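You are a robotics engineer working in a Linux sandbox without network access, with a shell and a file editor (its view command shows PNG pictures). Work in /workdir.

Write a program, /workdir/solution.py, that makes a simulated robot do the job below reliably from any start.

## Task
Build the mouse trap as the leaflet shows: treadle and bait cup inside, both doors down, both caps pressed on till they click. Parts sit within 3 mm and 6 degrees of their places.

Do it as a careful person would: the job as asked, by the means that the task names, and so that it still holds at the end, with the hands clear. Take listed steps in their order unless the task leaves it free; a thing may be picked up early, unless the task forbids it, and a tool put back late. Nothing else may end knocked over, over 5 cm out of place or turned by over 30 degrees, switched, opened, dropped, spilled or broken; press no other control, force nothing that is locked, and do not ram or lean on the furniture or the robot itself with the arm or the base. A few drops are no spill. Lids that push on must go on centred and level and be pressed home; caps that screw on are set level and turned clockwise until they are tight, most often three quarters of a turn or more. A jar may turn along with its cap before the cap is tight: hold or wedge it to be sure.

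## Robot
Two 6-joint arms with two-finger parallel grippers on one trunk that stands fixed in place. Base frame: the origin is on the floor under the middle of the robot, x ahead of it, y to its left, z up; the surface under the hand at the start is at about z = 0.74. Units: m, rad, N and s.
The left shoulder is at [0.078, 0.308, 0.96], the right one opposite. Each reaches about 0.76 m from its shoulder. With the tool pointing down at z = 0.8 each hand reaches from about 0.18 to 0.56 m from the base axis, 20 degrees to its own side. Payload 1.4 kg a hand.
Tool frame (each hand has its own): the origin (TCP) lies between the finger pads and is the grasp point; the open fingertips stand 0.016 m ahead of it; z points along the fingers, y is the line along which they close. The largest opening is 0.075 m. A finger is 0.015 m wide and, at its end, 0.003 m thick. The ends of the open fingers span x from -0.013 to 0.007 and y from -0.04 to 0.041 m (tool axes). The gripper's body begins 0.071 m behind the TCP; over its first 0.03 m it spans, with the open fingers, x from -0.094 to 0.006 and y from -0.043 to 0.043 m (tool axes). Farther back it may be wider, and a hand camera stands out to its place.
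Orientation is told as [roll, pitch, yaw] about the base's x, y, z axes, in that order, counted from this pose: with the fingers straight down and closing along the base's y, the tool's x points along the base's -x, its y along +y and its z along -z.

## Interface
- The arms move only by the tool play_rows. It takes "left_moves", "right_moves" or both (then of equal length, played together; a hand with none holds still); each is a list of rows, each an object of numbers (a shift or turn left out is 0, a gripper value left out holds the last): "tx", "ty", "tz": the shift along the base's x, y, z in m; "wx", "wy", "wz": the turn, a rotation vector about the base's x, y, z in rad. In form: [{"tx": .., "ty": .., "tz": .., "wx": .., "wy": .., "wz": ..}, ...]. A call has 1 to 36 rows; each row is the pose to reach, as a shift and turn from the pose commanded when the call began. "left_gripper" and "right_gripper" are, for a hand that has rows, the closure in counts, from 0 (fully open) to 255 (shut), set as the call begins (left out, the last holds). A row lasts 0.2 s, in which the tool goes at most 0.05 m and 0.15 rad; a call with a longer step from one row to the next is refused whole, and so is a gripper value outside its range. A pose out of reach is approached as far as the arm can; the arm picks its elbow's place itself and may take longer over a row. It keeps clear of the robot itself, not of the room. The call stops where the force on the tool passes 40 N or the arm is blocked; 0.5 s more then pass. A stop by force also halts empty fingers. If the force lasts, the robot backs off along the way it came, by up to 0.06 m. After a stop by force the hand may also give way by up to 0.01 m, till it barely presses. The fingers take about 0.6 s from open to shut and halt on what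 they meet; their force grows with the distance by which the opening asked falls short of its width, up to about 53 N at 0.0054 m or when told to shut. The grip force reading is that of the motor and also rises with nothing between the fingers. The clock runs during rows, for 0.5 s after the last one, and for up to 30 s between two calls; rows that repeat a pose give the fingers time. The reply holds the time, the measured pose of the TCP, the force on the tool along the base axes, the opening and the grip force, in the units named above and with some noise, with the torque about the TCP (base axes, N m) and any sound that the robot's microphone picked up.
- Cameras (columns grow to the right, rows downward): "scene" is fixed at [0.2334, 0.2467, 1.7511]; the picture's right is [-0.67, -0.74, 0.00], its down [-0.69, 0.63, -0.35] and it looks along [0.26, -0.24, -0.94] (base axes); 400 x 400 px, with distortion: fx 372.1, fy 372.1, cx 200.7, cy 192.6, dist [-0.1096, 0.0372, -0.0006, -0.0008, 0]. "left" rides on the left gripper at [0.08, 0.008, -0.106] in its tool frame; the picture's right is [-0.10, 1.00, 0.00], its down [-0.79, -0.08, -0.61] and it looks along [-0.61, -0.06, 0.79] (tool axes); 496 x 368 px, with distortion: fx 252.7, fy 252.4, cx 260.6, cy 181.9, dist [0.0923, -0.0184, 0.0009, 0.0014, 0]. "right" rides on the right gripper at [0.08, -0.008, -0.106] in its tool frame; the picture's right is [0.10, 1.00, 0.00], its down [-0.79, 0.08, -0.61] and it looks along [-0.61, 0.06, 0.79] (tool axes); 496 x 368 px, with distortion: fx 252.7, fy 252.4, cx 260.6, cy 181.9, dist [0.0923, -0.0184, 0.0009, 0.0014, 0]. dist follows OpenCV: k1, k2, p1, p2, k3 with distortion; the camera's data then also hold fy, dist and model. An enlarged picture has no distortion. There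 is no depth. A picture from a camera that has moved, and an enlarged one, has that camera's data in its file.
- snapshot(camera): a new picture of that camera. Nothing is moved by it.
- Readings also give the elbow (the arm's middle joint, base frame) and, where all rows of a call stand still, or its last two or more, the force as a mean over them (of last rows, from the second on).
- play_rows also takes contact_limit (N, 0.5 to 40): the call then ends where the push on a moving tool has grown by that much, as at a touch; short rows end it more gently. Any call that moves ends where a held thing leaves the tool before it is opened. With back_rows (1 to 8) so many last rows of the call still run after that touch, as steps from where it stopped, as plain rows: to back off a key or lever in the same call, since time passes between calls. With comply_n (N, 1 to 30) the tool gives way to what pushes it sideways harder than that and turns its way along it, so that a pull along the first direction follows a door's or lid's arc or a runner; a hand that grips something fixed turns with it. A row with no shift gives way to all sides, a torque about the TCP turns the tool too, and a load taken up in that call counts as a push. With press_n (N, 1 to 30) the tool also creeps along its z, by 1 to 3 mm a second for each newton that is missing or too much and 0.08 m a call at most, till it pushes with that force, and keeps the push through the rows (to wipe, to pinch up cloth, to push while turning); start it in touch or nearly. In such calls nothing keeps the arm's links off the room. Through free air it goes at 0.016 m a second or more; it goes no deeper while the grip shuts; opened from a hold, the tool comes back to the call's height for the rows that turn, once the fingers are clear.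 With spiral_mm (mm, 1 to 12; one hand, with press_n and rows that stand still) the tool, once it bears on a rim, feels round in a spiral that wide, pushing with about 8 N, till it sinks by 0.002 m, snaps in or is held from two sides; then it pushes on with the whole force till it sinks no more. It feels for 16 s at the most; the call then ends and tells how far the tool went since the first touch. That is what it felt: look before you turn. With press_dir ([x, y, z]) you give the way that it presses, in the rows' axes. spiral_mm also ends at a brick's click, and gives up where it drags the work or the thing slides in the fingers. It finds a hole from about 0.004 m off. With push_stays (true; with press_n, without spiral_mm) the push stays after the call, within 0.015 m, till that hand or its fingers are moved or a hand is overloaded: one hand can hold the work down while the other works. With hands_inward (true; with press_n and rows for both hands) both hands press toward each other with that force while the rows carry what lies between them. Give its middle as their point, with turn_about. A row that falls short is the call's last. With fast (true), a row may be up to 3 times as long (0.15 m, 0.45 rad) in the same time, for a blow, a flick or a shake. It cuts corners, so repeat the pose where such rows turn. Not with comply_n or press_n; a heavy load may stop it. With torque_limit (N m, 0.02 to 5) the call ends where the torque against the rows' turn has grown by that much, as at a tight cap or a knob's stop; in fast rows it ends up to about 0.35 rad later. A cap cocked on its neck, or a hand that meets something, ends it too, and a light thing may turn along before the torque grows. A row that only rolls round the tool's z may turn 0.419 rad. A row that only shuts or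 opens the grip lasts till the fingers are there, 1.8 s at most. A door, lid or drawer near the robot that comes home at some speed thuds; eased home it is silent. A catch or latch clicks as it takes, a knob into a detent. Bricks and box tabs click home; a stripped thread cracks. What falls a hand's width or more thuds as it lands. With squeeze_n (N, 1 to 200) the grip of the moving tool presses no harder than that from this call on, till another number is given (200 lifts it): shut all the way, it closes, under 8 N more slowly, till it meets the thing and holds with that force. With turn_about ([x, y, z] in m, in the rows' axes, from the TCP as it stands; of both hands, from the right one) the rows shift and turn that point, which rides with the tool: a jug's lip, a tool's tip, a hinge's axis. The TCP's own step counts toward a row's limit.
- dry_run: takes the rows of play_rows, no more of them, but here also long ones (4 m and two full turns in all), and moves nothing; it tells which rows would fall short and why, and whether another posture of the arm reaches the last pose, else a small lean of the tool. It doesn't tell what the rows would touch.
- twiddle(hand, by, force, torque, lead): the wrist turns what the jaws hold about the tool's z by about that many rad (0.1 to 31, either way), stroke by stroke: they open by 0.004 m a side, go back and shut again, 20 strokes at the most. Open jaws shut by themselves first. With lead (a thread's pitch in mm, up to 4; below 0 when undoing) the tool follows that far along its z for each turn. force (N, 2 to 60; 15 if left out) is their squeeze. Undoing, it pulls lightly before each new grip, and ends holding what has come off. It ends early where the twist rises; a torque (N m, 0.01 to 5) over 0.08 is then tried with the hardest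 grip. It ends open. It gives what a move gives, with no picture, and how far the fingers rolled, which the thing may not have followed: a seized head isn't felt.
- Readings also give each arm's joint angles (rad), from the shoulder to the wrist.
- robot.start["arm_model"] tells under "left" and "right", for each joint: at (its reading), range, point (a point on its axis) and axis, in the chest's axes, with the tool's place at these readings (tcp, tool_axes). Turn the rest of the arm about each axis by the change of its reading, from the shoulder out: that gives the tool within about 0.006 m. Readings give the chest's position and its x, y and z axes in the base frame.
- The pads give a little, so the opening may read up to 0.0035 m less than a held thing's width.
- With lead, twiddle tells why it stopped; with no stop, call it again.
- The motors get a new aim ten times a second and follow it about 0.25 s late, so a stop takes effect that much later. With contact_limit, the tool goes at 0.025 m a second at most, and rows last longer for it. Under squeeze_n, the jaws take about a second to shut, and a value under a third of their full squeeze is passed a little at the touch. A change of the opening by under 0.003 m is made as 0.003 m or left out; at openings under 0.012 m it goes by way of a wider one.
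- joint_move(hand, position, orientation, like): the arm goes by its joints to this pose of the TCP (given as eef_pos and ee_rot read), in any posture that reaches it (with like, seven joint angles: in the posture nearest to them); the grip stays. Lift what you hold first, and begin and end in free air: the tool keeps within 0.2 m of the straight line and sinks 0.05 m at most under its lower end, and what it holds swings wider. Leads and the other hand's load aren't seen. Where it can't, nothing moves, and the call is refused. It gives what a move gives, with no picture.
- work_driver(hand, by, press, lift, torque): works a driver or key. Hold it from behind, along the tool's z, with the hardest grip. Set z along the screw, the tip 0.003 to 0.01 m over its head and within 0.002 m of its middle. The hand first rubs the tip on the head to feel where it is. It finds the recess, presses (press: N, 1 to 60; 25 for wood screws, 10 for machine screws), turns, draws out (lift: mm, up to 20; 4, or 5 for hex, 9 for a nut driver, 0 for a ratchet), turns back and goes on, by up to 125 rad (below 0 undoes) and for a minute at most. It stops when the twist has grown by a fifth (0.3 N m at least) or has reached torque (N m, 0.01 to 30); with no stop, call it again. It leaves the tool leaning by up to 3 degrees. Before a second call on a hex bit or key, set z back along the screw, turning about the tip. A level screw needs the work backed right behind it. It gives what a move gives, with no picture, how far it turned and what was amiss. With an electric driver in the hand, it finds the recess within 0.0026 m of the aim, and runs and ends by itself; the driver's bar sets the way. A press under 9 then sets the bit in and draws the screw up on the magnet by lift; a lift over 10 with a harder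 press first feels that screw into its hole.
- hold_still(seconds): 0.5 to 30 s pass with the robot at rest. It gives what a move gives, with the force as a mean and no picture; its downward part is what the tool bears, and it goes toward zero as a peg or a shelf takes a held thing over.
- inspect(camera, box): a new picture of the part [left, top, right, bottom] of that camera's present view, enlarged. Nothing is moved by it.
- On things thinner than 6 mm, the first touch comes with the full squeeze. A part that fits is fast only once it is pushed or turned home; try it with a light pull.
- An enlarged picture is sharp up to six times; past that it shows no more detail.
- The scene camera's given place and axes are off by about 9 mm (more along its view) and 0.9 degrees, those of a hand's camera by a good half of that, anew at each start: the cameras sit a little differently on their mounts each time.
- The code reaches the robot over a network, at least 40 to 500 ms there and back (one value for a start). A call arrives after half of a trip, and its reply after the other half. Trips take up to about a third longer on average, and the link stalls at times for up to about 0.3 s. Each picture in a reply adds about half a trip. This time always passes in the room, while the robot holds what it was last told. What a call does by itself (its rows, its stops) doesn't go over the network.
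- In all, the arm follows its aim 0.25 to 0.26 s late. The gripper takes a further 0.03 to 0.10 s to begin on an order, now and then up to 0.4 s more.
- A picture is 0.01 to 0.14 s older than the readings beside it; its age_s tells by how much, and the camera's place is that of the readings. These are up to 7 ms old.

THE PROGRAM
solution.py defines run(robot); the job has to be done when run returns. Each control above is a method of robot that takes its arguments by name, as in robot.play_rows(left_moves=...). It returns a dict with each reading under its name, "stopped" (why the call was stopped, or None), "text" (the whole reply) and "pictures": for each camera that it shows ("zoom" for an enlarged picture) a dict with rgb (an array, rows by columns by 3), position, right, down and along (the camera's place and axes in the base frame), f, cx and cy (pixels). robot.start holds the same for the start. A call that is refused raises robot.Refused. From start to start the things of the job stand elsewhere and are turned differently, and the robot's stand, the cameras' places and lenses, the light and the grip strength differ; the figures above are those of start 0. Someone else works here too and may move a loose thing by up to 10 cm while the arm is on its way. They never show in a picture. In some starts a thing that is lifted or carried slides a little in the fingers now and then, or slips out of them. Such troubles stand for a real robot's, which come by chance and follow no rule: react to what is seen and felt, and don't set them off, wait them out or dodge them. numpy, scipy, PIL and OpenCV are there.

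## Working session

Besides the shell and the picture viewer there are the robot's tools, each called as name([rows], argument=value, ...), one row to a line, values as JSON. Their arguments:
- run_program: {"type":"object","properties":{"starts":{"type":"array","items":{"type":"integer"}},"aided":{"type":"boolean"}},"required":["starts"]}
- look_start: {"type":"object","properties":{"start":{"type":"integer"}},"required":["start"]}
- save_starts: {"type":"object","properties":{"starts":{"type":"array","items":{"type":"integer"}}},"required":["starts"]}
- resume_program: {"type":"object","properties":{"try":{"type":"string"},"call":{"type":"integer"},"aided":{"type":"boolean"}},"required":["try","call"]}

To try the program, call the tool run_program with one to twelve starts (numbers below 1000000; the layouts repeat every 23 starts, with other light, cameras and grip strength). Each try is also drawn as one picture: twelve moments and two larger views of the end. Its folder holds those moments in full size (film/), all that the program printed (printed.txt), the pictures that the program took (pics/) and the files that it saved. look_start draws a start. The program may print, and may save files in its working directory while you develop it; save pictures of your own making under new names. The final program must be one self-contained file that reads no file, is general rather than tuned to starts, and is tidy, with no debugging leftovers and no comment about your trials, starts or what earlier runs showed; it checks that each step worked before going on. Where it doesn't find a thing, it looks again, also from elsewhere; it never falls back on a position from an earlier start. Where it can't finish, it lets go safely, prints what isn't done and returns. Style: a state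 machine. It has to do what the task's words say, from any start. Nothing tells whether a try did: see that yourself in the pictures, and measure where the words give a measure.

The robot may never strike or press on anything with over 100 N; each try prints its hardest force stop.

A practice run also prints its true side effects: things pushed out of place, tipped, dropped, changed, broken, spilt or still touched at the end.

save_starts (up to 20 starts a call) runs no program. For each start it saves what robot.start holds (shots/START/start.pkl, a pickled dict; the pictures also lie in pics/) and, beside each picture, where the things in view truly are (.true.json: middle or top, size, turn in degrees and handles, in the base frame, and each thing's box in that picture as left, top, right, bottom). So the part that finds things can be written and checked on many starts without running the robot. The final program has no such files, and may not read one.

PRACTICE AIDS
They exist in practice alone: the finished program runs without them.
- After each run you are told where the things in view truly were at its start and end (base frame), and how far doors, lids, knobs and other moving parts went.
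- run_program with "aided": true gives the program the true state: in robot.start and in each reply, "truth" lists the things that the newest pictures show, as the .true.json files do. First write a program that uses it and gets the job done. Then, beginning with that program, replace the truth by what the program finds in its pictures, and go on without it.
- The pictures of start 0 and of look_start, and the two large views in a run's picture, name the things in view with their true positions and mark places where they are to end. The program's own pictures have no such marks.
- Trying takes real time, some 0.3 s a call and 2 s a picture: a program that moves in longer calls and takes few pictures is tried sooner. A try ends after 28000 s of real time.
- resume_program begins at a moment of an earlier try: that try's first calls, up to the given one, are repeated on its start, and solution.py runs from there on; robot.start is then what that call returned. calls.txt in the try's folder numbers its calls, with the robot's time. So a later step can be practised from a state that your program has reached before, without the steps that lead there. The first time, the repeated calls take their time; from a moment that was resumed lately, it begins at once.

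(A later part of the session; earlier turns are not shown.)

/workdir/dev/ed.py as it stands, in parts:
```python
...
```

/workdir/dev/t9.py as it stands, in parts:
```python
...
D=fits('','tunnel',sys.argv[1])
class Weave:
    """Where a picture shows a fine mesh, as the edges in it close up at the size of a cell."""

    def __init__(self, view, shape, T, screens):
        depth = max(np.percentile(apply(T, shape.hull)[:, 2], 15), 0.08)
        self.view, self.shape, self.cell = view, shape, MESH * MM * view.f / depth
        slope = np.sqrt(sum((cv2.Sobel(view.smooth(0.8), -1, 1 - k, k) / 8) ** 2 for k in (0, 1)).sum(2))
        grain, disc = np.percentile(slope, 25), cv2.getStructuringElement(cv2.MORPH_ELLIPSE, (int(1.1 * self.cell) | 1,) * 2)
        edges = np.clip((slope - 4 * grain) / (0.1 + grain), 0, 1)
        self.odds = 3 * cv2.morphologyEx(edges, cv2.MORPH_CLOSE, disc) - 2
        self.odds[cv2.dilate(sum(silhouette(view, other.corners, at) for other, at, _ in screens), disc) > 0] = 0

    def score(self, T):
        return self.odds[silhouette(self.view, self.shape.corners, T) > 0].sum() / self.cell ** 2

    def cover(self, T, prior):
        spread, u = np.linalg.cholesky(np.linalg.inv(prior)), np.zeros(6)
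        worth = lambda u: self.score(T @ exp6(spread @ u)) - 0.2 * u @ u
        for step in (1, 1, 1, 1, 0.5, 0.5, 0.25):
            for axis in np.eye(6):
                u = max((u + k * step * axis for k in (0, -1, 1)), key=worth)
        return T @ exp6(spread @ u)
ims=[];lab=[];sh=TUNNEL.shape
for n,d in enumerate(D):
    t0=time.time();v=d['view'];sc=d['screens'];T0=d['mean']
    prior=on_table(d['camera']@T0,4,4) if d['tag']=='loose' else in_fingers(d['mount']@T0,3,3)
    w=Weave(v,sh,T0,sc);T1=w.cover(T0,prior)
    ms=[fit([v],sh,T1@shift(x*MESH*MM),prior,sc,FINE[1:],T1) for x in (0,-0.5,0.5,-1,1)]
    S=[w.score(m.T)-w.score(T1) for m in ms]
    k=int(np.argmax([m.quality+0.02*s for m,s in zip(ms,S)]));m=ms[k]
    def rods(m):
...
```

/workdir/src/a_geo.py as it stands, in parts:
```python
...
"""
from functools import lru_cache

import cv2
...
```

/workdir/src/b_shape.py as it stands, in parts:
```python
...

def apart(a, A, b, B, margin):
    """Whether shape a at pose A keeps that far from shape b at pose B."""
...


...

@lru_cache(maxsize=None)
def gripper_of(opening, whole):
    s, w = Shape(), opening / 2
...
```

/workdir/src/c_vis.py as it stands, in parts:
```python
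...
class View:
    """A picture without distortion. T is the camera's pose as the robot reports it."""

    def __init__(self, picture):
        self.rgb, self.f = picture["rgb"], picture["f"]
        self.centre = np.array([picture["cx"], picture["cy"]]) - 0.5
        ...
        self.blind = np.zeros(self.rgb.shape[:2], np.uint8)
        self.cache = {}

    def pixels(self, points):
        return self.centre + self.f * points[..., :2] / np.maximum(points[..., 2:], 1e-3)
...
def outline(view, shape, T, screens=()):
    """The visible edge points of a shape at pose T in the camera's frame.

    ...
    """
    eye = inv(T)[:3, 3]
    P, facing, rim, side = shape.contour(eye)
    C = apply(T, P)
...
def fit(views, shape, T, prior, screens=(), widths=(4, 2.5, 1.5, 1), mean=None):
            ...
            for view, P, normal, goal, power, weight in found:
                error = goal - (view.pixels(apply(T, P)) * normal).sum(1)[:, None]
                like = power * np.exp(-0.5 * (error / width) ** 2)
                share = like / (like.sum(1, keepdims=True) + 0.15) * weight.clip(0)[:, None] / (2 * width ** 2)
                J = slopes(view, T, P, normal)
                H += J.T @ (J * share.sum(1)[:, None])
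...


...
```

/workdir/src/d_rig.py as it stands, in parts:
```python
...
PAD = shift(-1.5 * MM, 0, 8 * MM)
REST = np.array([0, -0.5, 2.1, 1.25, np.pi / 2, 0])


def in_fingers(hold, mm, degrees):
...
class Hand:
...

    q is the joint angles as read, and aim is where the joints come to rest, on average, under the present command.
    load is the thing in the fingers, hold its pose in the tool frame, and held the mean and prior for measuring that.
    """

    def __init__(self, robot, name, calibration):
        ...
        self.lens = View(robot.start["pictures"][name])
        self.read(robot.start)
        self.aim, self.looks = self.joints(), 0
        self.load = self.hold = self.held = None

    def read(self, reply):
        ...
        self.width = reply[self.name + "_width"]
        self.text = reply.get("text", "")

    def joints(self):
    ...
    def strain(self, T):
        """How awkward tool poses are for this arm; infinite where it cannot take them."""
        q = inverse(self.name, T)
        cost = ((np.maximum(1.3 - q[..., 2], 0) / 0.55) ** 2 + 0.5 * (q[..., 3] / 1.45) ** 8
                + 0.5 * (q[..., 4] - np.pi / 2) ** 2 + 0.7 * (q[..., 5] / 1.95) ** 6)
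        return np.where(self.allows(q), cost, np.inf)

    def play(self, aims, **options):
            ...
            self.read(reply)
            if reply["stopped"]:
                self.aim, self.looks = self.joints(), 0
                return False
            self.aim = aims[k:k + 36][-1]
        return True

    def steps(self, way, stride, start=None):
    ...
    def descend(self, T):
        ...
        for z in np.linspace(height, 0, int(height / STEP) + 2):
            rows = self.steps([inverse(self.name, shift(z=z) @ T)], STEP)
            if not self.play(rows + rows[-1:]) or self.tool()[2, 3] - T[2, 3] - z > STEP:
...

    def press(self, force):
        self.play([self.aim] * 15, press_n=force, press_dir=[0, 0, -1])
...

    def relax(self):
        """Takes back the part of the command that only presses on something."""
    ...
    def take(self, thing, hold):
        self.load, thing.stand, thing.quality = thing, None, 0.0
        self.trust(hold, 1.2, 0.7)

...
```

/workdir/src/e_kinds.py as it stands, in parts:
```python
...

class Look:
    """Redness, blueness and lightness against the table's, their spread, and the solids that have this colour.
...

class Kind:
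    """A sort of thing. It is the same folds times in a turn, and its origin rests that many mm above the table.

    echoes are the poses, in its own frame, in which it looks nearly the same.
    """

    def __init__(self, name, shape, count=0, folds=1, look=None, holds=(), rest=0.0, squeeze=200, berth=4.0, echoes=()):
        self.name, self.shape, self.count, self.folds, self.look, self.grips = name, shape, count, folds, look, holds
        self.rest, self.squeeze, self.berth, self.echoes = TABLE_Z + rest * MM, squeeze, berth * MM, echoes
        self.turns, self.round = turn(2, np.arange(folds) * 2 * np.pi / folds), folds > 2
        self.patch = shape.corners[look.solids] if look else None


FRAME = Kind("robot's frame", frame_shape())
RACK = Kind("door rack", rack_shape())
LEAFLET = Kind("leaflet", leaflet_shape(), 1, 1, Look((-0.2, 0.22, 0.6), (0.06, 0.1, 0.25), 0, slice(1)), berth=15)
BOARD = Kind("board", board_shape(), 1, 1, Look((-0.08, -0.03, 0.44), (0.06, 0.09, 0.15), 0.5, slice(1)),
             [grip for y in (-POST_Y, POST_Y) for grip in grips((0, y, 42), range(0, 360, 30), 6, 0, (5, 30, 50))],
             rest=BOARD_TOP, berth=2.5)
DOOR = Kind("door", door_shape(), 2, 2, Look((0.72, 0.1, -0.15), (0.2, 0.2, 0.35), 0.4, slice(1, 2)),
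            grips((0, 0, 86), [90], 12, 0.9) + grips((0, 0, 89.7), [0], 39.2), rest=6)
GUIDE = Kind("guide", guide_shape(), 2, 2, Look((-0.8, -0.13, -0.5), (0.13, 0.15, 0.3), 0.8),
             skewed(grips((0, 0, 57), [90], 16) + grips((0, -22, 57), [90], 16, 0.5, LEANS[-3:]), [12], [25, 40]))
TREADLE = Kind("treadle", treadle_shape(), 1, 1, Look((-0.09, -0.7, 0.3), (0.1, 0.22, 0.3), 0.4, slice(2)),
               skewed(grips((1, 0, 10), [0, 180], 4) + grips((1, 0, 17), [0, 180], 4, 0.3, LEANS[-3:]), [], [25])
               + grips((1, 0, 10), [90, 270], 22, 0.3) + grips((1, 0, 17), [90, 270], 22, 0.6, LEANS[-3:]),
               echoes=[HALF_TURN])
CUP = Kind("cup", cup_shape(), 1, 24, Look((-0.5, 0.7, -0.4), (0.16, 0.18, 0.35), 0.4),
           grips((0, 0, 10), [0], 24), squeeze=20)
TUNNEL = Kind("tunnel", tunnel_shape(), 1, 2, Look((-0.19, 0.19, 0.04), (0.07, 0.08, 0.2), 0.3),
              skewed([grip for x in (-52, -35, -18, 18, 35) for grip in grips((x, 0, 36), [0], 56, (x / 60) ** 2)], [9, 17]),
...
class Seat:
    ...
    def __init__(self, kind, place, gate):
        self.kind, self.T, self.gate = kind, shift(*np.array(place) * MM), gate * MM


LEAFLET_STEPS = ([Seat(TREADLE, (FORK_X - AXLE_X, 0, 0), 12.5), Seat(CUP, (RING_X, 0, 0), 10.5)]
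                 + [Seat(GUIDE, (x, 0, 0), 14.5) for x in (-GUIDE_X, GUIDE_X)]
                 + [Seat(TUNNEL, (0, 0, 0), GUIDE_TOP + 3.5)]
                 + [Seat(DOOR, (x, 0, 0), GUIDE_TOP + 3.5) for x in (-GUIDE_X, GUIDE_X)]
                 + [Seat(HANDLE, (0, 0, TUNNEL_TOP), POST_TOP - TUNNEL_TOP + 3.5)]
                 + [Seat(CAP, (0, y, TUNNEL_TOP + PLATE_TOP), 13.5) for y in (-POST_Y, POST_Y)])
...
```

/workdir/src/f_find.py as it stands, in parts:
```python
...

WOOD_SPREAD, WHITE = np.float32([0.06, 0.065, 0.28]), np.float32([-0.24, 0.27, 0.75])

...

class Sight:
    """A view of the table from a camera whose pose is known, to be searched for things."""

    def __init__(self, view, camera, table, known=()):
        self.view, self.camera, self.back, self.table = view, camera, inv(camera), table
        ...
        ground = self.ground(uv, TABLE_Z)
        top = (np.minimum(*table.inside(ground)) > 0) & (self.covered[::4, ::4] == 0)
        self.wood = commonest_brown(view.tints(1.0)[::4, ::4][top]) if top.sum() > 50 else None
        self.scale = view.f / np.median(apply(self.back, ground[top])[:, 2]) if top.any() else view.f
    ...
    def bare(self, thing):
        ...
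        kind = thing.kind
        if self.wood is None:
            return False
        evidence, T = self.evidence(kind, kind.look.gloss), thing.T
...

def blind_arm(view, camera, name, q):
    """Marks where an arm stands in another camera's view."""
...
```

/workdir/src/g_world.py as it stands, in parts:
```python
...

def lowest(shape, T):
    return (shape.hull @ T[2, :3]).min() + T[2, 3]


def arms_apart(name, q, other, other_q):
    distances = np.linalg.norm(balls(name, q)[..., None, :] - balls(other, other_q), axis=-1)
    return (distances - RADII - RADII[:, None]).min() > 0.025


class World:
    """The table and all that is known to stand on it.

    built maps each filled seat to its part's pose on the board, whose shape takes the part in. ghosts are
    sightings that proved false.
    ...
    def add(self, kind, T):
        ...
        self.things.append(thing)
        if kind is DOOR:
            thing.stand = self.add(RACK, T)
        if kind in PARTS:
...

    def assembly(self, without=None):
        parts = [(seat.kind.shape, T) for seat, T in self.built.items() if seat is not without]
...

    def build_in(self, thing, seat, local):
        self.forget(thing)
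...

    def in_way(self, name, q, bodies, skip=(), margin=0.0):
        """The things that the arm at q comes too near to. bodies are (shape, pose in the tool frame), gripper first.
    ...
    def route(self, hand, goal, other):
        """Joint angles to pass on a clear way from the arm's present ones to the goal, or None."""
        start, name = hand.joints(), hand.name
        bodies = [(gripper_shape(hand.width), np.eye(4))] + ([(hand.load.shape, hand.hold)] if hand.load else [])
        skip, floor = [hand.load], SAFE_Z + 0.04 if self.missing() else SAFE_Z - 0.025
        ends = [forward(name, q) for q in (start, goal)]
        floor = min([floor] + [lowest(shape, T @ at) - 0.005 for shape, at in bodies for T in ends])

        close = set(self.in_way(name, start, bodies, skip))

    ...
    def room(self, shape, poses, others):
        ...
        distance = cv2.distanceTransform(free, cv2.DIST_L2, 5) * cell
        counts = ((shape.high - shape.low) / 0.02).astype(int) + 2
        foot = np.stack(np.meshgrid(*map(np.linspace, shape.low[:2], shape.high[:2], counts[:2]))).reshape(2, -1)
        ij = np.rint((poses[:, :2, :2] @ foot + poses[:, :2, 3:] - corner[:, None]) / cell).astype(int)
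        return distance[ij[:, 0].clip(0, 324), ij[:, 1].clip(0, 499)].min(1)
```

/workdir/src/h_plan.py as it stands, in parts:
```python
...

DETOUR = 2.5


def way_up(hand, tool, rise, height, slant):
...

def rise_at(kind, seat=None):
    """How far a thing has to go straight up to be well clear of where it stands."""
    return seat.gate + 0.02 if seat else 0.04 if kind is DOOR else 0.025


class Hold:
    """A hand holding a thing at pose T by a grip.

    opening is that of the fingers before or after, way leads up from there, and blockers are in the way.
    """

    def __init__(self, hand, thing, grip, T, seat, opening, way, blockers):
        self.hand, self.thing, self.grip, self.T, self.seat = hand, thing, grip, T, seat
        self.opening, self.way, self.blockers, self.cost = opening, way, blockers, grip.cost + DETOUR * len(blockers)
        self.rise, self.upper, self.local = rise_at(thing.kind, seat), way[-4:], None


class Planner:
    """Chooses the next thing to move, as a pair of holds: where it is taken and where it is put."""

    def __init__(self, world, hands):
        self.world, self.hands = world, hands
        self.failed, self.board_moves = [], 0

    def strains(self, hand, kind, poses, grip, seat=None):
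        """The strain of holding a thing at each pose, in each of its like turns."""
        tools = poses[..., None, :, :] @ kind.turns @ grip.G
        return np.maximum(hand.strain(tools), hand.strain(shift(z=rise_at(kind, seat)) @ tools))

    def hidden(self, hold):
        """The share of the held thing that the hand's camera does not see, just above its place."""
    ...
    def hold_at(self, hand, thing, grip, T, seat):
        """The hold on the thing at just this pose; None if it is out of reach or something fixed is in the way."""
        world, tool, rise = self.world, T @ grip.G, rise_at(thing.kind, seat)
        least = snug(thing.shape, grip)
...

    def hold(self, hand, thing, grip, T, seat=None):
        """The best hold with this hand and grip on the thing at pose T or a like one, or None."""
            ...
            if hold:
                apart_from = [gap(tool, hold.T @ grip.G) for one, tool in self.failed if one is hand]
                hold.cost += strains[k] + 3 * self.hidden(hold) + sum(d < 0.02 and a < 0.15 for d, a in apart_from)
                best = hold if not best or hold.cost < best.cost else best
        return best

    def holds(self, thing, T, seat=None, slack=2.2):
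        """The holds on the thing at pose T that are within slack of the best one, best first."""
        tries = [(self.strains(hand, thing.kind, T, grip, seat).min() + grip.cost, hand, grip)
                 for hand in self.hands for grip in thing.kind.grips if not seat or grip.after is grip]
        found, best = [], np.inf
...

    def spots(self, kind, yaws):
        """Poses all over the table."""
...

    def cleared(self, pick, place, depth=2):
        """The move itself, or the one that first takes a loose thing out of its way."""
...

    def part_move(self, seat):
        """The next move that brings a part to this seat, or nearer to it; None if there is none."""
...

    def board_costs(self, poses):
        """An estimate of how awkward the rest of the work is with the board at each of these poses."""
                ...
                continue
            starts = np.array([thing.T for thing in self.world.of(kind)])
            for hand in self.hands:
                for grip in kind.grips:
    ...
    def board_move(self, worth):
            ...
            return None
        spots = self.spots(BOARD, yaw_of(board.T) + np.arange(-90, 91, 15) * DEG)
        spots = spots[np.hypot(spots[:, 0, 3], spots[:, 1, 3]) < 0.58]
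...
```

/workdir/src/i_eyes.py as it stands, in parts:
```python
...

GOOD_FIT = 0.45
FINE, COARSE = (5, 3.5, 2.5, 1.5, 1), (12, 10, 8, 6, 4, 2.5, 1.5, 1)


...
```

```bash
cd /workdir; cp -r src dev/old/src_ctx6; grep -h EXTRA runs/01[4-8]*/notes.txt | sed -E 's/^\[[^]]*\] //; s/[0-9.]+/N/g' | sort | uniq -c | sort -rn | cut -c1-260 | head -12
cat > /tmp/e1.py <<'E'
exec(open('/workdir/dev/ed.py').read())
sub('a_','from functools import lru_cache\n','from contextlib import suppress\nfrom copy import copy\nfrom functools import lru_cache\n')
# ---- shapes
sub('b_','''def apart(a, A, b, B, margin):''','''def lowest(shape, T):
    return (shape.hull @ T[2, :3]).min() + T[2, 3]


def laid(shape, T):
    """Pose T raised or lowered till the shape touches the table."""
    return shift(z=TABLE_Z - lowest(shape, T)) @ T


def apart(a, A, b, B, margin):''')
# ---- vision
sub('c_','''    """A picture without distortion. T is the camera's pose as the robot reports it."""''','''    """A picture without distortion.

    T is the camera's pose as the robot reports it. Poses are told in the camera's frame till the view is placed.
    """''')
sub('c_','''        self.cache = {}

''','''        self.cache, self.at = {}, np.eye(4)

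    def placed(self, camera):
        """The same view for poses that are told in the world's frame."""
        view = copy(self)
        view.at = inv(camera)
        return view

''')
sub('c_','''    """The visible edge points of a shape at pose T in the camera's frame.''','''    """The visible edge points of a shape at pose T.''')
sub('c_','''    eye = inv(T)[:3, 3]
    P, facing''','''    T, screens = view.at @ T, [(other, view.at @ at, grow) for other, at, grow in screens]
    eye = inv(T)[:3, 3]
    P, facing''')
sub('c_','view.pixels(apply(T, P)) * normal','view.pixels(apply(view.at @ T, P)) * normal')
sub('c_','J = slopes(view, T, P, normal)','J = slopes(view, view.at @ T, P, normal)')
open('/workdir/src/c_vis.py','a').write('''

class Weave:
    """Where a picture shows wire mesh. Its edges fit in many places, a cell apart, but its outline in only one."""

    def __init__(self, view, shape, T, screens):
        depth = max(np.percentile(apply(T, shape.hull)[:, 2], 15), 0.08)
        self.view, self.shape, self.cell = view, shape, MESH * MM * view.f / depth
        slope = np.sqrt(sum((cv2.Sobel(view.smooth(0.8), -1, 1 - k, k) / 8) ** 2 for k in (0, 1)).sum(2))
        grain, disc = np.percentile(slope, 25), cv2.getStructuringElement(cv2.MORPH_ELLIPSE, [int(1.1 * self.cell) | 1] * 2)
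        edges = np.clip((slope - 4 * grain) / (0.1 + grain), 0, 1)
        self.odds = 3 * cv2.morphologyEx(edges, cv2.MORPH_CLOSE, disc) - 2
        self.odds[cv2.dilate(sum(silhouette(view, other.corners, at) for other, at, _ in screens), disc) > 0] = 0

    def score(self, T):
        return self.odds[silhouette(self.view, self.shape.corners, T) > 0].sum() / self.cell ** 2

    def cover(self, T, prior):
        """Pose T moved, as the prior allows, till the shape covers the mesh."""
        spread, u = np.linalg.cholesky(np.linalg.inv(prior)), np.zeros(6)
        for step in (1, 1, 1, 1, 0.5, 0.5, 0.25):
            for axis in step * np.eye(6):
                u = max((u, u - axis, u + axis), key=lambda u: self.score(T @ exp6(spread @ u)) - 0.1 * u @ u)
        return T @ exp6(spread @ u)

    def fit(self, T, prior, screens):
        T = self.cover(T, prior)
        return max((fit([self.view], self.shape, T @ shift(cells * MESH * MM), prior, screens, (3.5, 2.5, 1.5, 1), T)
                    for cells in (0, -0.5, 0.5, -1, 1)), key=lambda match: match.quality + 0.02 * self.score(match.T))
''')
# ---- arm
sub('d_','''REST = np.array([0, -0.5, 2.1, 1.25, np.pi / 2, 0])
''','''REST = np.array([0, -0.5, 2.1, 1.25, np.pi / 2, 0])
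STIFFNESS = np.array([400, 450, 300, 40, 40, 40])
''')
sub('d_','''    load is the thing in the fingers, hold its pose in the tool frame, and held the mean and prior for measuring that.
''','''    load is the thing in the fingers, hold its pose in the tool frame, and held the mean and prior for measuring that.
    heard is what the microphone has picked up since the load was taken.
''')
sub('d_','''        self.read(robot.start)
        self.aim, self.looks = self.joints(), 0
        self.load = self.hold = self.held = None
''','''        self.load = self.hold = self.held = self.gripped = None
        self.heard = ""
        self.read(robot.start)
        self.aim, self.looks = self.joints(), 0
''')
sub('d_','''        self.text = reply.get("text", "")
''','''        self.heard += str(reply.get("heard", ""))

    def dropped(self):
        return bool(self.load) and self.width < self.gripped / 2

    def bodies(self):
        """The gripper and its load, each as shape and pose in the tool frame."""
        return [(gripper_shape(self.width), np.eye(4))] + ([(self.load.shape, self.hold)] if self.load else [])
''')
sub('d_','''        return np.where(self.allows(q), cost, np.inf)
''','''        return np.where(self.allows(q) & (T[..., 2, 2] < -0.3), cost, np.inf)

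    def solve(self, T):
        q = inverse(self.name, T)
        if not within_limits(q - self.calibration.offsets(self.name), 0.02, 0.48):
            raise Trouble("a pose is out of reach")
        return q
''')
sub('d_','''            if reply["stopped"]:
                self.aim, self.looks = self.joints(), 0
                return False
            self.aim = aims[k:k + 36][-1]
        return True
''','''            whole = not reply["stopped"] and "as far as the arm can" not in reply["text"]
            self.aim = aims[k:k + 36][-1] if whole else self.joints()
            if self.dropped():
                raise Trouble(f"the {self.load.kind.name} has slipped out of the fingers")
            if not whole:
                return False
        return True
''')
sub('d_','''        q = inverse(self.name, T)
        up = 3''','''        q = self.solve(T)
        up = 3''')
sub('d_','rows = self.steps([inverse(self.name, shift(z=z) @ T)], STEP)','rows = self.steps([self.solve(shift(z=z) @ T)], STEP)')
between('d_','    def press(self, force):','    def relax','''    def glide(self, T):
        self.go(self.steps([self.solve(blend(self.aimed(), T, share)) for share in (0.33, 0.67, 1, 1)], STEP))

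    def press(self, T, force):
        """Pushes straight down from tool pose T: each joint is aimed past it by what its spring then has to bear."""
        q = self.solve(T)
        heights = (forward(self.name, np.vstack([q, q + 1e-5 * np.eye(6)])) @ PAD)[:, 2, 3]
        rows = self.steps([q - force * (heights[1:] - heights[0]) / 1e-5 / STIFFNESS], 0.003)
        return self.play(rows + rows[-1:] * 2)

''')
sub('d_','''        self.load, thing.stand, thing.quality = thing, None, 0.0
''','''        self.load, self.gripped, self.heard, thing.stand, thing.quality = thing, self.width, "", None, 0.0
''')
# ---- kinds
between('e_','@lru_cache(maxsize=None)\ndef snug','class Look','''def pinched(kind, T):
    """Grips from above on a fallen thing, each across a level axis about which it can be turned upright."""
    up, found = T[2, :3], []
    for point, axis, width in kind.pinches:
        axis = unit(np.cross(Z, up)) if kind.round and abs(up[2]) < 0.97 else axis
        for y in (axis, -axis) if abs(axis @ up) < 0.6 else ():
            x = unit(np.cross(y, up))
            for lean in (-36, -31, -24, -12, 5, 24, 36, 43, 49):
                G = pose(np.c_[x, y, np.cross(x, y)], np.array(point) * MM) @ tool_pose((0, 0, 0), 0, lean * DEG) @ inv(PAD)
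                sunk = max(TABLE_Z + 1.5 * MM - lowest(gripper_shape((width + 20) * MM, False), T @ G), 0)
                if sunk < 8 * MM:
                    found.append(Grip(shift(*sunk * up) @ G, width * MM, 80 * sunk + 2 * (axis @ up) ** 2))
    return found


@lru_cache(maxsize=None)
def snug(shape, grip, way):
    """The least opening at which the gripper comes off a thing that it holds by this grip, going that way."""
    poses = [shift(*np.multiply(way, distance)) @ grip.G for distance in (0, 0.007, 0.016)]
    for opening in np.arange(grip.width + 2 * MM, OPEN, 3 * MM):
        if all(apart(gripper_shape(opening), G, shape, np.eye(4), -0.5 * MM) for G in poses):
            return opening - 2 * MM
    return np.inf


''')
between('e_','class Kind:','FRAME = ','''class Kind:
    """A sort of thing. It is the same folds times in a turn, and its origin rests that many mm above the table.

    holds are its grips when it stands. pinches, each a point, an axis and a width in mm, serve when it has fallen.
    """

    def __init__(self, name, shape, folds=1, look=None, holds=(), pinches=(), rest=0.0, squeeze=200, berth=4.0):
        self.name, self.shape, self.folds, self.look, self.grips, self.pinches = name, shape, folds, look, holds, pinches
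        self.rest, self.squeeze, self.berth = TABLE_Z + rest * MM, squeeze, berth * MM
        self.turns, self.round = turn(2, np.arange(folds) * 2 * np.pi / folds), folds > 2
        self.patch = shape.corners[look.solids] if look else None

    def stands(self, T):
        return T[2, 2] > 0.985 and abs(T[2, 3] - self.rest) < 7 * MM

    def levelled(self, T):
        return flat(*T[:2, 3], self.rest, yaw_of(T))

    def at_rest(self, T):
        """A measured pose without the errors that the table rules out."""
        if self.stands(T):
            return self.levelled(T)
        return laid(self.shape, T) if lowest(self.shape, T) < TABLE_Z + 3 * MM else T

    def like(self, T, other):
        """Pose T in the like turn that is nearest to another pose."""
        return min(T @ self.turns, key=lambda turned: gap(turned, other)[1])


''')
between('e_','FRAME = ','PARTS = ','''FRAME = Kind("robot's frame", frame_shape(), berth=18)
RACK = Kind("door rack", rack_shape())
LEAFLET = Kind("leaflet", leaflet_shape(), 1, Look((-0.2, 0.22, 0.6), (0.06, 0.1, 0.25), 0, slice(1)), berth=15)
BOARD = Kind("board", board_shape(), 1, Look((-0.08, -0.03, 0.44), (0.06, 0.09, 0.15), 0.5, slice(1)),
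             [grip for y in (-POST_Y, POST_Y) for grip in grips((0, y, 42), range(0, 360, 30), 6, 0, (5, 30, 50))],
             rest=BOARD_TOP, berth=2.5)
DOOR = Kind("door", door_shape(), 2, Look((0.72, 0.1, -0.15), (0.2, 0.2, 0.35), 0.4, slice(1, 2)),
            grips((0, 0, 86), [90], 12, 0.9) + grips((0, 0, 89.7), [0], 39.2),
            [((0, 0, z), Y, 39.2) for z in (99, 101.5)], rest=6)
GUIDE = Kind("guide", guide_shape(), 2, Look((-0.8, -0.13, -0.5), (0.13, 0.15, 0.3), 0.8),
             skewed(grips((0, 0, 57), [90], 16) + grips((0, -22, 57), [90], 16, 0.5, LEANS[-3:]), [12], [25, 40]),
             [((0, -31.3, 40), Y, 10.2), ((0, 31.3, 40), Y, 10.2), ((0, 0, 68), X, 16)])
TREADLE = Kind("treadle", treadle_shape(), 1, Look((-0.09, -0.7, 0.3), (0.1, 0.22, 0.3), 0.4, slice(2)),
               skewed(grips((1, 0, 10), [0, 180], 4) + grips((1, 0, 17), [0, 180], 4, 0.3, LEANS[-3:]), [], [25])
               + grips((1, 0, 10), [90, 270], 22, 0.3) + grips((1, 0, 17), [90, 270], 22, 0.6, LEANS[-3:]),
               [((0, 0, 4.7), X, 52), ((0, 0, 4.7), Y, 38)])
CUP = Kind("cup", cup_shape(), 24, Look((-0.5, 0.7, -0.4), (0.16, 0.18, 0.35), 0.4),
           grips((0, 0, 10), [0], 24), [((0, 0, 14), Y, 24)], squeeze=20)
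TUNNEL = Kind("tunnel", tunnel_shape(), 2, Look((-0.19, 0.19, 0.04), (0.07, 0.08, 0.2), 0.3),
              skewed([grip for x in (-52, -35, -18, 18, 35) for grip in grips((x, 0, 36), [0], 56, (x / 60) ** 2)], [9, 17]),
              [((x, 0, 35), Y, 56) for x in (-50, 0, 50)])
HANDLE = Kind("handle", handle_shape(), 2, Look((-0.25, 0.26, 0.25), (0.07, 0.09, 0.25), 1, slice(1)),
              skewed(grips((0, 0, 21), [90], 12.9), [20, 35, 50], [25], follows=False) + grips((0, 0, 13), [0], 47.9, 0.6),
              [((0, 0, 22), Y, 47.9)])
CAP = Kind("cap", cap_shape(), 24, Look((-0.17, 0.19, -0.8), (0.08, 0.1, 0.3), 0.3),
           grips((0, 0, 2.5), [0], 15), [((0, 0, 11), Y, 15)])
''')
sub('e_','''np.array(place) * MM), gate * MM
''','''np.array(place) * MM), gate * MM

    def takes(self, local):
        """Whether a part at this pose on the board sits in the seat."""
        middle = shift(*self.kind.shape.points.mean(0))
        distance, angle = gap(local @ middle, self.kind.like(self.T, local) @ middle)
        return distance < 3 * MM and (np.arccos(min(local[2, 2], 1)) if self.kind.round else angle) < 5 * DEG
''')
E
python /tmp/e1.py
```

```text
      8 EXTRA {'heard': 'snap'}
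      5 EXTRA {'right hand out of reach, approached as far as the arm can': "row N (row N: the arm would meet the robot's body; short by N m and N rad)"}
      2 EXTRA {'the right forearm leant on something, up to N N': ''}
      1 EXTRA {'heard': 'thud'}
```

```bash
cd /workdir; cat > /tmp/e2.py <<'E'
exec(open('/workdir/dev/ed.py').read())
# ---- finding
sub('f_','''class Sight:
    """A view of the table from a camera whose pose is known, to be searched for things."""

    def __init__(self, view, camera, table, known=()):''','''def loose(kind, T, mm, degrees):
    """Prior for a loose part that was last seen at world pose T."""
    spin = 0.5 if kind.round else degrees
    return on_table(T, mm, spin) if kind.stands(T) else belief(0.6 * mm, (degrees, degrees, spin))


class Sight:
    """A view of the table from a camera whose pose is known, to be searched for things.

    The known things are left out of the search. The bases are searched, but not taken for the table.
    """

    def __init__(self, view, camera, table, known=(), bases=()):''')
sub('f_','''        top = (np.minimum(*table.inside(ground)) > 0) & (self.covered[::4, ::4] == 0)
''','''        taken = sum((silhouette(view, base.shape.corners, self.back @ base.T) for base in bases), self.covered)
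        top = (np.minimum(*table.inside(ground)) > 0) & (taken[::4, ::4] == 0)
''')
sub('f_','''        if self.wood is None:
            return False''','''        if self.wood is None or not kind.stands(thing.T):
            return False''')
sub('f_','''def blind_arm(''','''def attitudes(kind):
    """Turns in which a fallen thing may lie: on each of the largest faces round it, or leaning in any way."""
    if kind.round:
        ups = turn(1, np.arange(0, 181, 15) * DEG)[:, :3, 2]
    else:
        hull = ConvexHull(kind.shape.hull)
        a, b, c = np.moveaxis(hull.points[hull.simplices], 1, 0)
        height, angle = np.linspace(-0.98, 0.98, 56), np.arange(56) * 2.4
        ups = []
        for up in [Z, *-hull.equations[np.argsort(-np.linalg.norm(np.cross(b - a, c - a), axis=1))[:20], :3],
                   *np.c_[np.cos(angle), np.sin(angle), np.tan(np.arcsin(height))] * np.sqrt(1 - height ** 2)[:, None]]:
            if all((kind.turns[:, :3, :3] @ up @ other).max() < 0.985 for other in ups):
                ups.append(up)
    step = np.clip(0.02 / kind.shape.size, 12 * DEG, 20 * DEG)
    return [turn(2, yaw) @ pose(Rotation.align_vectors([Z], [up])[0].as_matrix())
            for up in ups for yaw in np.arange(0, 2 * np.pi, step)]


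class Hunt:
    """Searches several close sights at once for a part that may lie in any way, on the table or on the board."""

    def __init__(self, kind, sights, things):
        self.kind, self.sights, self.middle = kind, sights, np.vstack(kind.patch).mean(0)
        self.evidence = [(sight.evidence(kind, 0) + sight.evidence(kind, kind.look.gloss)) / 2 for sight in sights]
        self.views = [sight.view.placed(sight.camera) for sight in sights]
        self.screens = [(thing.shape, thing.T, 0.5 * MM) for thing in things]
        self.scale = np.mean([sight.scale for sight in sights])

    def spots(self, near):
        """Points round near at which the kind's colour shows in all sights."""
        grid = np.mgrid[-0.16:0.16:0.004, -0.16:0.16:0.004, 0.004:0.11:0.004].T.reshape(-1, 80, 3) + [*near[:2], TABLE_Z]
        size, votes = np.linalg.norm(np.ptp(np.vstack(self.kind.patch), axis=0)), 0
        for sight, evidence in zip(self.sights, self.evidence):
            uv = sight.view.pixels(apply(sight.back, grid))
            colour = cv2.GaussianBlur(np.maximum(evidence, 0), (0, 0), 0.2 * size * self.scale)
            votes = votes + np.sqrt(sample(colour, uv)) * sight.view.shows(uv)
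        while votes.max() > 0.25 * len(self.sights):
            spot = grid.reshape(-1, 3)[np.argmax(votes)]
            votes[np.linalg.norm(grid - spot, axis=2) < 0.6 * size + 0.015] = 0
            yield spot

    def shaded(self, T, reach):
        """How well the kind's patch can cover its colour within reach of pose T, and the pose at which it does."""
        spot, A, b, total = apply(T, self.middle), 0.02 * np.eye(3), np.zeros(3), 0
        for sight, evidence in zip(self.sights, self.evidence):
            score, moved = sight.shade(self.kind, T, evidence, reach * self.scale)
            point = apply(moved, self.middle)
            ray = unit(point - sight.camera[:3, 3])
            across = max(score, 0) * (np.eye(3) - np.outer(ray, ray))
            A, b, total = A + across, b + across @ (point - spot), total + score
        T = shift(*np.linalg.solve(A, b)) @ T
        return total / len(self.sights), max(T, laid(self.kind.shape, T), key=lambda T: T[2, 3])

    def promise(self, T):
        return np.mean([slide(view, self.kind.shape, T, 4 * MM * self.scale, self.screens, 3.0)[1] for view in self.views])

    def judged(self, T):
        """The merit of the fit that begins at pose T, its quality and its pose."""
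        kind, shape = self.kind, self.kind.shape
        prior = belief(8, (15, 15, 0.5 if kind.round else 15))
        for widths in (16, 11, 8), (6, 4, 3):
            T = fit(self.views, shape, T, prior, self.screens, widths).T
        matches = [fit([view], shape, T, belief(1.2, 1), self.screens, FINE[1:]) for view in self.views]
        count, agree = np.sum([(match.count, match.count * match.quality) for match in matches], axis=0)
        colour = self.shaded(T, 0)[0]
        likely = colour > 0.1 and count > 30 and lowest(shape, T) > TABLE_Z - 4 * MM
        return likely * (agree - 0.35 * count) * (0.5 + colour), agree / max(count, 1), T

    def search(self, near, likely=()):
        """The pose of the part, or None. The likely poses are tried besides those that the colours suggest."""
        best = max([(0, 0, None)] + [self.judged(T) for T in likely], key=lambda one: one[0])
        for _, spot in zip(range(3), self.spots(near)):
            tried = [self.shaded(shift(*spot) @ R @ shift(*-self.middle), 0.25 * self.kind.shape.size)
                     for R in attitudes(self.kind)]
            tried = sorted(tried, key=lambda one: -one[0])[:len(tried) if self.kind is DOOR else 300]
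            tried = sorted(tried, key=lambda one: -one[0] - 2 * self.promise(one[1]))[:40]
            best = max([best] + [self.judged(T) for _, T in tried], key=lambda one: one[0])
            if best[1] > GOOD_FIT + 0.15:
                break
        return best[2] if best[1] > GOOD_FIT + 0.05 else None


def blind_arm(''')
sub('f_','''WOOD_SPREAD, WHITE =''','''GOOD_FIT = 0.45
FINE, COARSE = (5, 3.5, 2.5, 1.5, 1), (12, 10, 8, 6, 4, 2.5, 1.5, 1)
WOOD_SPREAD, WHITE =''')
# ---- world
between('g_','def lowest(shape, T):','def arms_apart','')
between('g_','    built maps each filled','    def of(','''    built maps each filled seat to its part's pose on the board, whose shape takes the part in. lost are parts that
    may have fallen, at their last known poses. missed are sightings that proved false, and ghosts did so twice.
    """

    def __init__(self):
        self.table, self.frame, self.board = Table(), Thing(FRAME, np.eye(4)), None
        self.things, self.built, self.lost, self.missed, self.ghosts = [self.frame], {}, [], [], []

''')
sub('g_','        if kind is DOOR:\n','        if kind is DOOR and kind.stands(T):\n')
sub('g_','''    def assembly(''','''    def lose(self, thing):
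        self.forget(thing)
        self.lost.append(thing)

    def miss(self, thing):
        """Takes in that a part is not where it was seen."""
        if not thing.kind.stands(thing.T):
            return self.lose(thing)
        self.forget(thing)
        again = any(one.kind is thing.kind and gap(one.T, thing.T)[0] < 0.015 for one in self.missed)
        (self.ghosts if again else self.missed).append(thing)

    def assembly(''')
between('g_','    def build_in(','    def in_way','''    def build_in(self, seat, local):
        self.built[seat] = seat.kind.like(seat.T, local)
        self.board.shape = self.assembly()

    def reopen(self, seat):
        self.lose(Thing(seat.kind, self.board.T @ self.built.pop(seat)))
        self.board.shape = self.assembly()

''')
sub('g_','''        start, name = hand.joints(), hand.name
        bodies = [(gripper_shape(hand.width), np.eye(4))] + ([(hand.load.shape, hand.hold)] if hand.load else [])
''','''        start, name, bodies = hand.joints(), hand.name, hand.bodies()
''')
sub('g_','''for T in ends])

        close''','''for T in ends])
        close''')
between('g_','        counts = ((shape.high','        return distance[','''        counts = ((shape.high - shape.low) / 0.02).astype(int) + 2
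        points = np.stack(np.meshgrid(*map(np.linspace, shape.low, shape.high, counts))).reshape(3, -1)
        ij = np.rint((poses[:, :2, :3] @ points + poses[:, :2, 3:] - corner[:, None]) / cell).astype(int)
''')
# ---- planning
between('h_','def rise_at(','class Planner','''def rise_at(kind, seat=None):
    """How far a thing has to go straight up to be well clear of where it stands."""
    return seat.gate + 0.02 if seat else 0.04 if kind is DOOR else 0.025


def let_go(pick):
    """The attitude nearest to upright in which this grip can put a fallen thing on the table, with its tilt."""
    G, shape = pick.grip.G, pick.thing.shape
    axis = G[:3, 1] * np.sign(G[:3, 1] @ np.cross(Z, G[:3, 2]))
    for degrees in 0, 12, 24, 36, 50, 90, 105:
        attitude = laid(shape, exp6(np.r_[0, 0, 0, degrees * DEG * axis]))
        if (attitude @ G)[2, 2] < -0.3 and clears_table(gripper_shape(pick.grip.width + 20 * MM), attitude @ G):
            return degrees, attitude
    return np.inf, None


class Hold:
    """A hand holding a thing at pose T by a grip.

    opening is that of the fingers before or after. way leads up from there, straight for the first rise, and
    blockers are in it. Fingers that are hooked under the thing first have to go back to the tool pose clear.
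    """

    def __init__(self, hand, thing, grip, T, seat, opening, rise, way, blockers, clear):
        self.hand, self.thing, self.grip, self.T, self.seat, self.clear = hand, thing, grip, T, seat, clear
        self.opening, self.rise, self.way, self.upper, self.blockers = opening, rise, way, way[-4:], blockers
        self.cost, self.local = grip.cost + DETOUR * len(blockers), None


''')
between('h_','        world, tool, rise = self.world','    def hold(self','''        world, kind, tool, rise = self.world, thing.kind, T @ grip.G, rise_at(thing.kind, seat)
        least, clear = snug(thing.shape, grip, tuple(T[2, :3].round(2))), None
        if least > OPEN - 7 * MM and T[2, 2] > 0.9 and grip not in kind.grips:
            least, clear, rise = snug(thing.shape, grip, tuple(-grip.G[:3, 2])), shift(z=-0.03), rise + 0.03
        if least > OPEN - 7 * MM:
            return None
        if not seat and not kind.stands(T) and lowest(thing.shape, T) > TABLE_Z + 0.008:
            rise += 0.06 if kind in (DOOR, TUNNEL) else 0.02
        opening = np.clip(least + (19 if kind.stands(T) else 10) * MM, 13 * MM, OPEN)
        gripper, movable = gripper_shape(opening), set(world.of(*PARTS)) - set(world.of(DOOR))
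        bodies = [(gripper, np.eye(4))] + [(gripper, clear)] * (clear is not None)
        height = max(rise + 0.01, SAFE_Z - min(lowest(gripper, tool), lowest(thing.shape, T)))
        swung_to, margin = tool @ inv(grip.after.G), 0 if kind.stands(T) else -MM
        found = []
        for slant in (0.7, 0):
            way = way_up(hand, tool, rise, height, slant)
            if way is None:
                continue
            hit = {one for q in way for one in world.in_way(hand.name, q, bodies, [thing], margin)}
            hit |= {one for one in world.things if grip.after is not grip and one is not thing
                    and not apart(thing.shape, swung_to, one.shape, one.T, 2 * MM)}
            if hit <= movable:
                blockers = [one for one in world.things if one in hit]
                found.append(Hold(hand, thing, grip, T, seat, opening, rise, way, blockers, clear))
                found[-1].local = inv(world.board.T) @ T
                if not hit:
                    break
        return min(found, key=lambda hold: hold.cost, default=None)

''')
sub('h_','''                apart_from = [gap(tool, hold.T @ grip.G) for one, tool in self.failed if one is hand]
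                hold.cost += strains[k] + 3 * self.hidden(hold) + sum(d < 0.02 and a < 0.15 for d, a in apart_from)
''','''                gaps = [gap(one.T @ one.grip.G, hold.T @ grip.G) for one in self.failed if one.hand is hand]
                hold.cost += strains[k] + 3 * self.hidden(hold) + 1.5 * sum(d < 0.02 and a < 0.15 for d, a in gaps)
''')
sub('h_','''    def holds(self, thing, T, seat=None, slack=2.2):
        """The holds on the thing at pose T that are within slack of the best one, best first."""
''','''    def holds(self, thing, T, seat=None, slack=2.2, more=()):
        """The holds on the thing at pose T, by its own grips or more, that are within slack of the best, best first."""
''')
sub('h_','for grip in thing.kind.grips if not seat or','for grip in [*thing.kind.grips, *more] if not seat or')
between('h_','    def spots(self','    def cleared','''    def spots(self, yaws):
        """Poses on the floor under all of the table."""
        x, y, yaw = np.meshgrid(np.arange(0.2, 0.72, 0.025), np.arange(-0.6, 0.6, 0.025), yaws)
        poses = turn(2, yaw.ravel())
        poses[:, :2, 3] = np.c_[x.ravel(), y.ravel()]
        return poses[np.minimum(*self.world.table.inside(poses[:, :3, 3])) > 0.04]

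    def set_down(self, picks, onward=(), reserved=(), attitude=None):
        """The best of the picks with a hold on a free spot from which one of the onward holds can follow.

        The thing is let go as it rests, or in the given attitude, from which it tips to rest. A door rests lying.
        """
        thing, best = picks[0].thing, (np.inf, None, None)
        kind, world, picks, onward = thing.kind, self.world, picks[:8], (onward or picks)[:8]
        rest = DOOR_LYING if kind is DOOR else shift(z=kind.rest)
        folds = kind.folds if attitude is None and kind is not DOOR else 1
        spots = self.spots(np.arange(0, 360 / folds, 30) * DEG)
        room = world.room(kind.shape, spots @ rest, [one for one in world.things + list(reserved) if one is not thing])
        spots, room = spots[room > 0.025], room[room > 0.025]
        crowd = 12 * np.maximum(0.11 - room, 0) + 1.5 * np.linalg.norm(spots[:, :2, 3] - thing.T[:2, 3], axis=1)
        puts, rests = spots @ (rest if attitude is None else attitude), spots @ rest
        there, on = (np.array([hold.cost + self.strains(hold.hand, kind, poses, hold.grip.after).min(1)
                               + hold.grip.after.cost for hold in holds]) for holds, poses in ((picks, puts), (onward, rests)))
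        estimates = crowd + there.min(0) + on.min(0)
        for n in np.argsort(estimates)[:200]:
            if estimates[n] >= best[0] - 0.2:
                break
            pick, last = picks[np.argmin(there[:, n])], onward[np.argmin(on[:, n])]
            place = self.hold(pick.hand, thing, pick.grip.after, puts[n])
            again = place and not place.blockers and self.hold(last.hand, thing, last.grip.after, rests[n])
            if again:
                best = min(best, (crowd[n] + pick.cost + place.cost + again.cost + last.cost, pick, place),
                           key=lambda option: option[0])
        return best

    def stand_up(self, picks, onward):
        """Like set_down, for a fallen thing: it is turned as far upright as one grip allows."""
        options = [(np.inf, None, None)]
        for (degrees, attitude), pick in sorted(zip(map(let_go, picks), picks), key=lambda one: one[0][0] / 8 + one[1].cost):
            if np.isfinite(degrees) and sum(bool(option[1]) for option in options) < 2:
                cost, pick, place = self.set_down([pick], onward, (), attitude)
                options.append((cost + degrees / 8, pick, place))
        return min(options, key=lambda option: option[0])

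''')
between('h_','    def part_move(','    def board_costs','''    def options(self, thing, seat):
        """Moves that bring a part to the seat, or nearer to it, each as cost, pick and place."""
        kind, T = thing.kind, self.world.board.T @ seat.T
        fallen = thing.T[2, 2] < 0.87
        more, slack = pinched(kind, thing.T) if fallen else [], np.inf if kind is DOOR or fallen else 2.2
        picks = self.holds(thing, thing.T, None, slack, more)
        if not picks:
            return []
        if fallen and kind is not DOOR:
            places = self.holds(thing, T, seat)
            return [self.stand_up(picks, places)] if places else []
        places = self.holds(thing, T, seat, slack, more)
        options = [(pick.cost + place.cost, pick, place) for pick in picks for place in places
                   if pick.hand is place.hand and pick.grip.after is place.grip]
        if kind is DOOR and not options:
            picks = [pick for pick in picks if abs(pick.grip.G[1, 1]) > 0.9 and (DOOR_LYING @ pick.grip.G)[2, 2] ** 2 > 0.4]
            places = [place for grip in pinched(kind, DOOR_LYING) for hand in self.hands
                      if (place := self.hold(hand, thing, grip, T, seat))]
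            places.sort(key=lambda place: place.cost)
        if picks and places and all(option[0] > DETOUR + 0.5 and kind is not DOOR for option in options):
            cost, pick, place = self.set_down(picks, places)
            options.append((cost + DETOUR, pick, place))
        return options

    def part_move(self, seat):
        """The next move towards filling this seat; None if there is none."""
        options = [option for thing in self.world.of(seat.kind) for option in self.options(thing, seat) if option[1]]
        moves = (self.cleared(pick, place) for _, pick, place in sorted(options, key=lambda option: option[0])[:4])
        return next(filter(None, moves), None)

    def reroute(self, pick, seat):
        """Where a thing can go from the fingers as it now sits in them: into the seat, if given, or onto the table."""
        hand, thing, held = pick.hand, pick.thing, copy(pick)
        held.grip = Grip(inv(hand.hold), pick.grip.width)
        T = seat and self.world.board.T @ seat.T
        place = seat and self.hold(hand, thing, held.grip, T, seat)
        if place and not place.blockers:
            return place
        if thing.kind is DOOR:
            return self.hold(hand, thing, held.grip, pick.T) or self.set_down([held])[2]
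        return self.stand_up([held], self.holds(thing, T, seat) if seat else [pick])[2]

''')
sub('h_','spots = self.spots(BOARD, yaw_of(board.T) + np.arange(-90, 91, 15) * DEG)','spots = self.spots(yaw_of(board.T) + np.arange(-90, 91, 15) * DEG) @ shift(z=BOARD.rest)')
sub('h_','DETOUR = 2.5\n','DETOUR = 2.5\nDOOR_LYING = laid(DOOR.shape, turn(1, 86.8 * DEG) @ shift(z=-0.05))\n')
sub('h_','''for thing in self.world.of(kind)])
''','''for thing in self.world.of(kind)]).reshape(-1, 4, 4)
''')
sub('g_','''def arms_apart''','''def clears_table(gripper, T):
    """Whether the fingers are above the table, and the camera well above it."""
    return lowest(gripper, T) > TABLE_Z + MM and apply(T, gripper.corners[-1])[:, 2].min() > TABLE_Z + 0.008


def arms_apart''')
E
python /tmp/e2.py; grep -n "Kind(" src/h_plan.py
```

```text
201:                space = Thing(Kind("hand", gripper_shape(hold.opening)), hold.T @ hold.grip.G)
```

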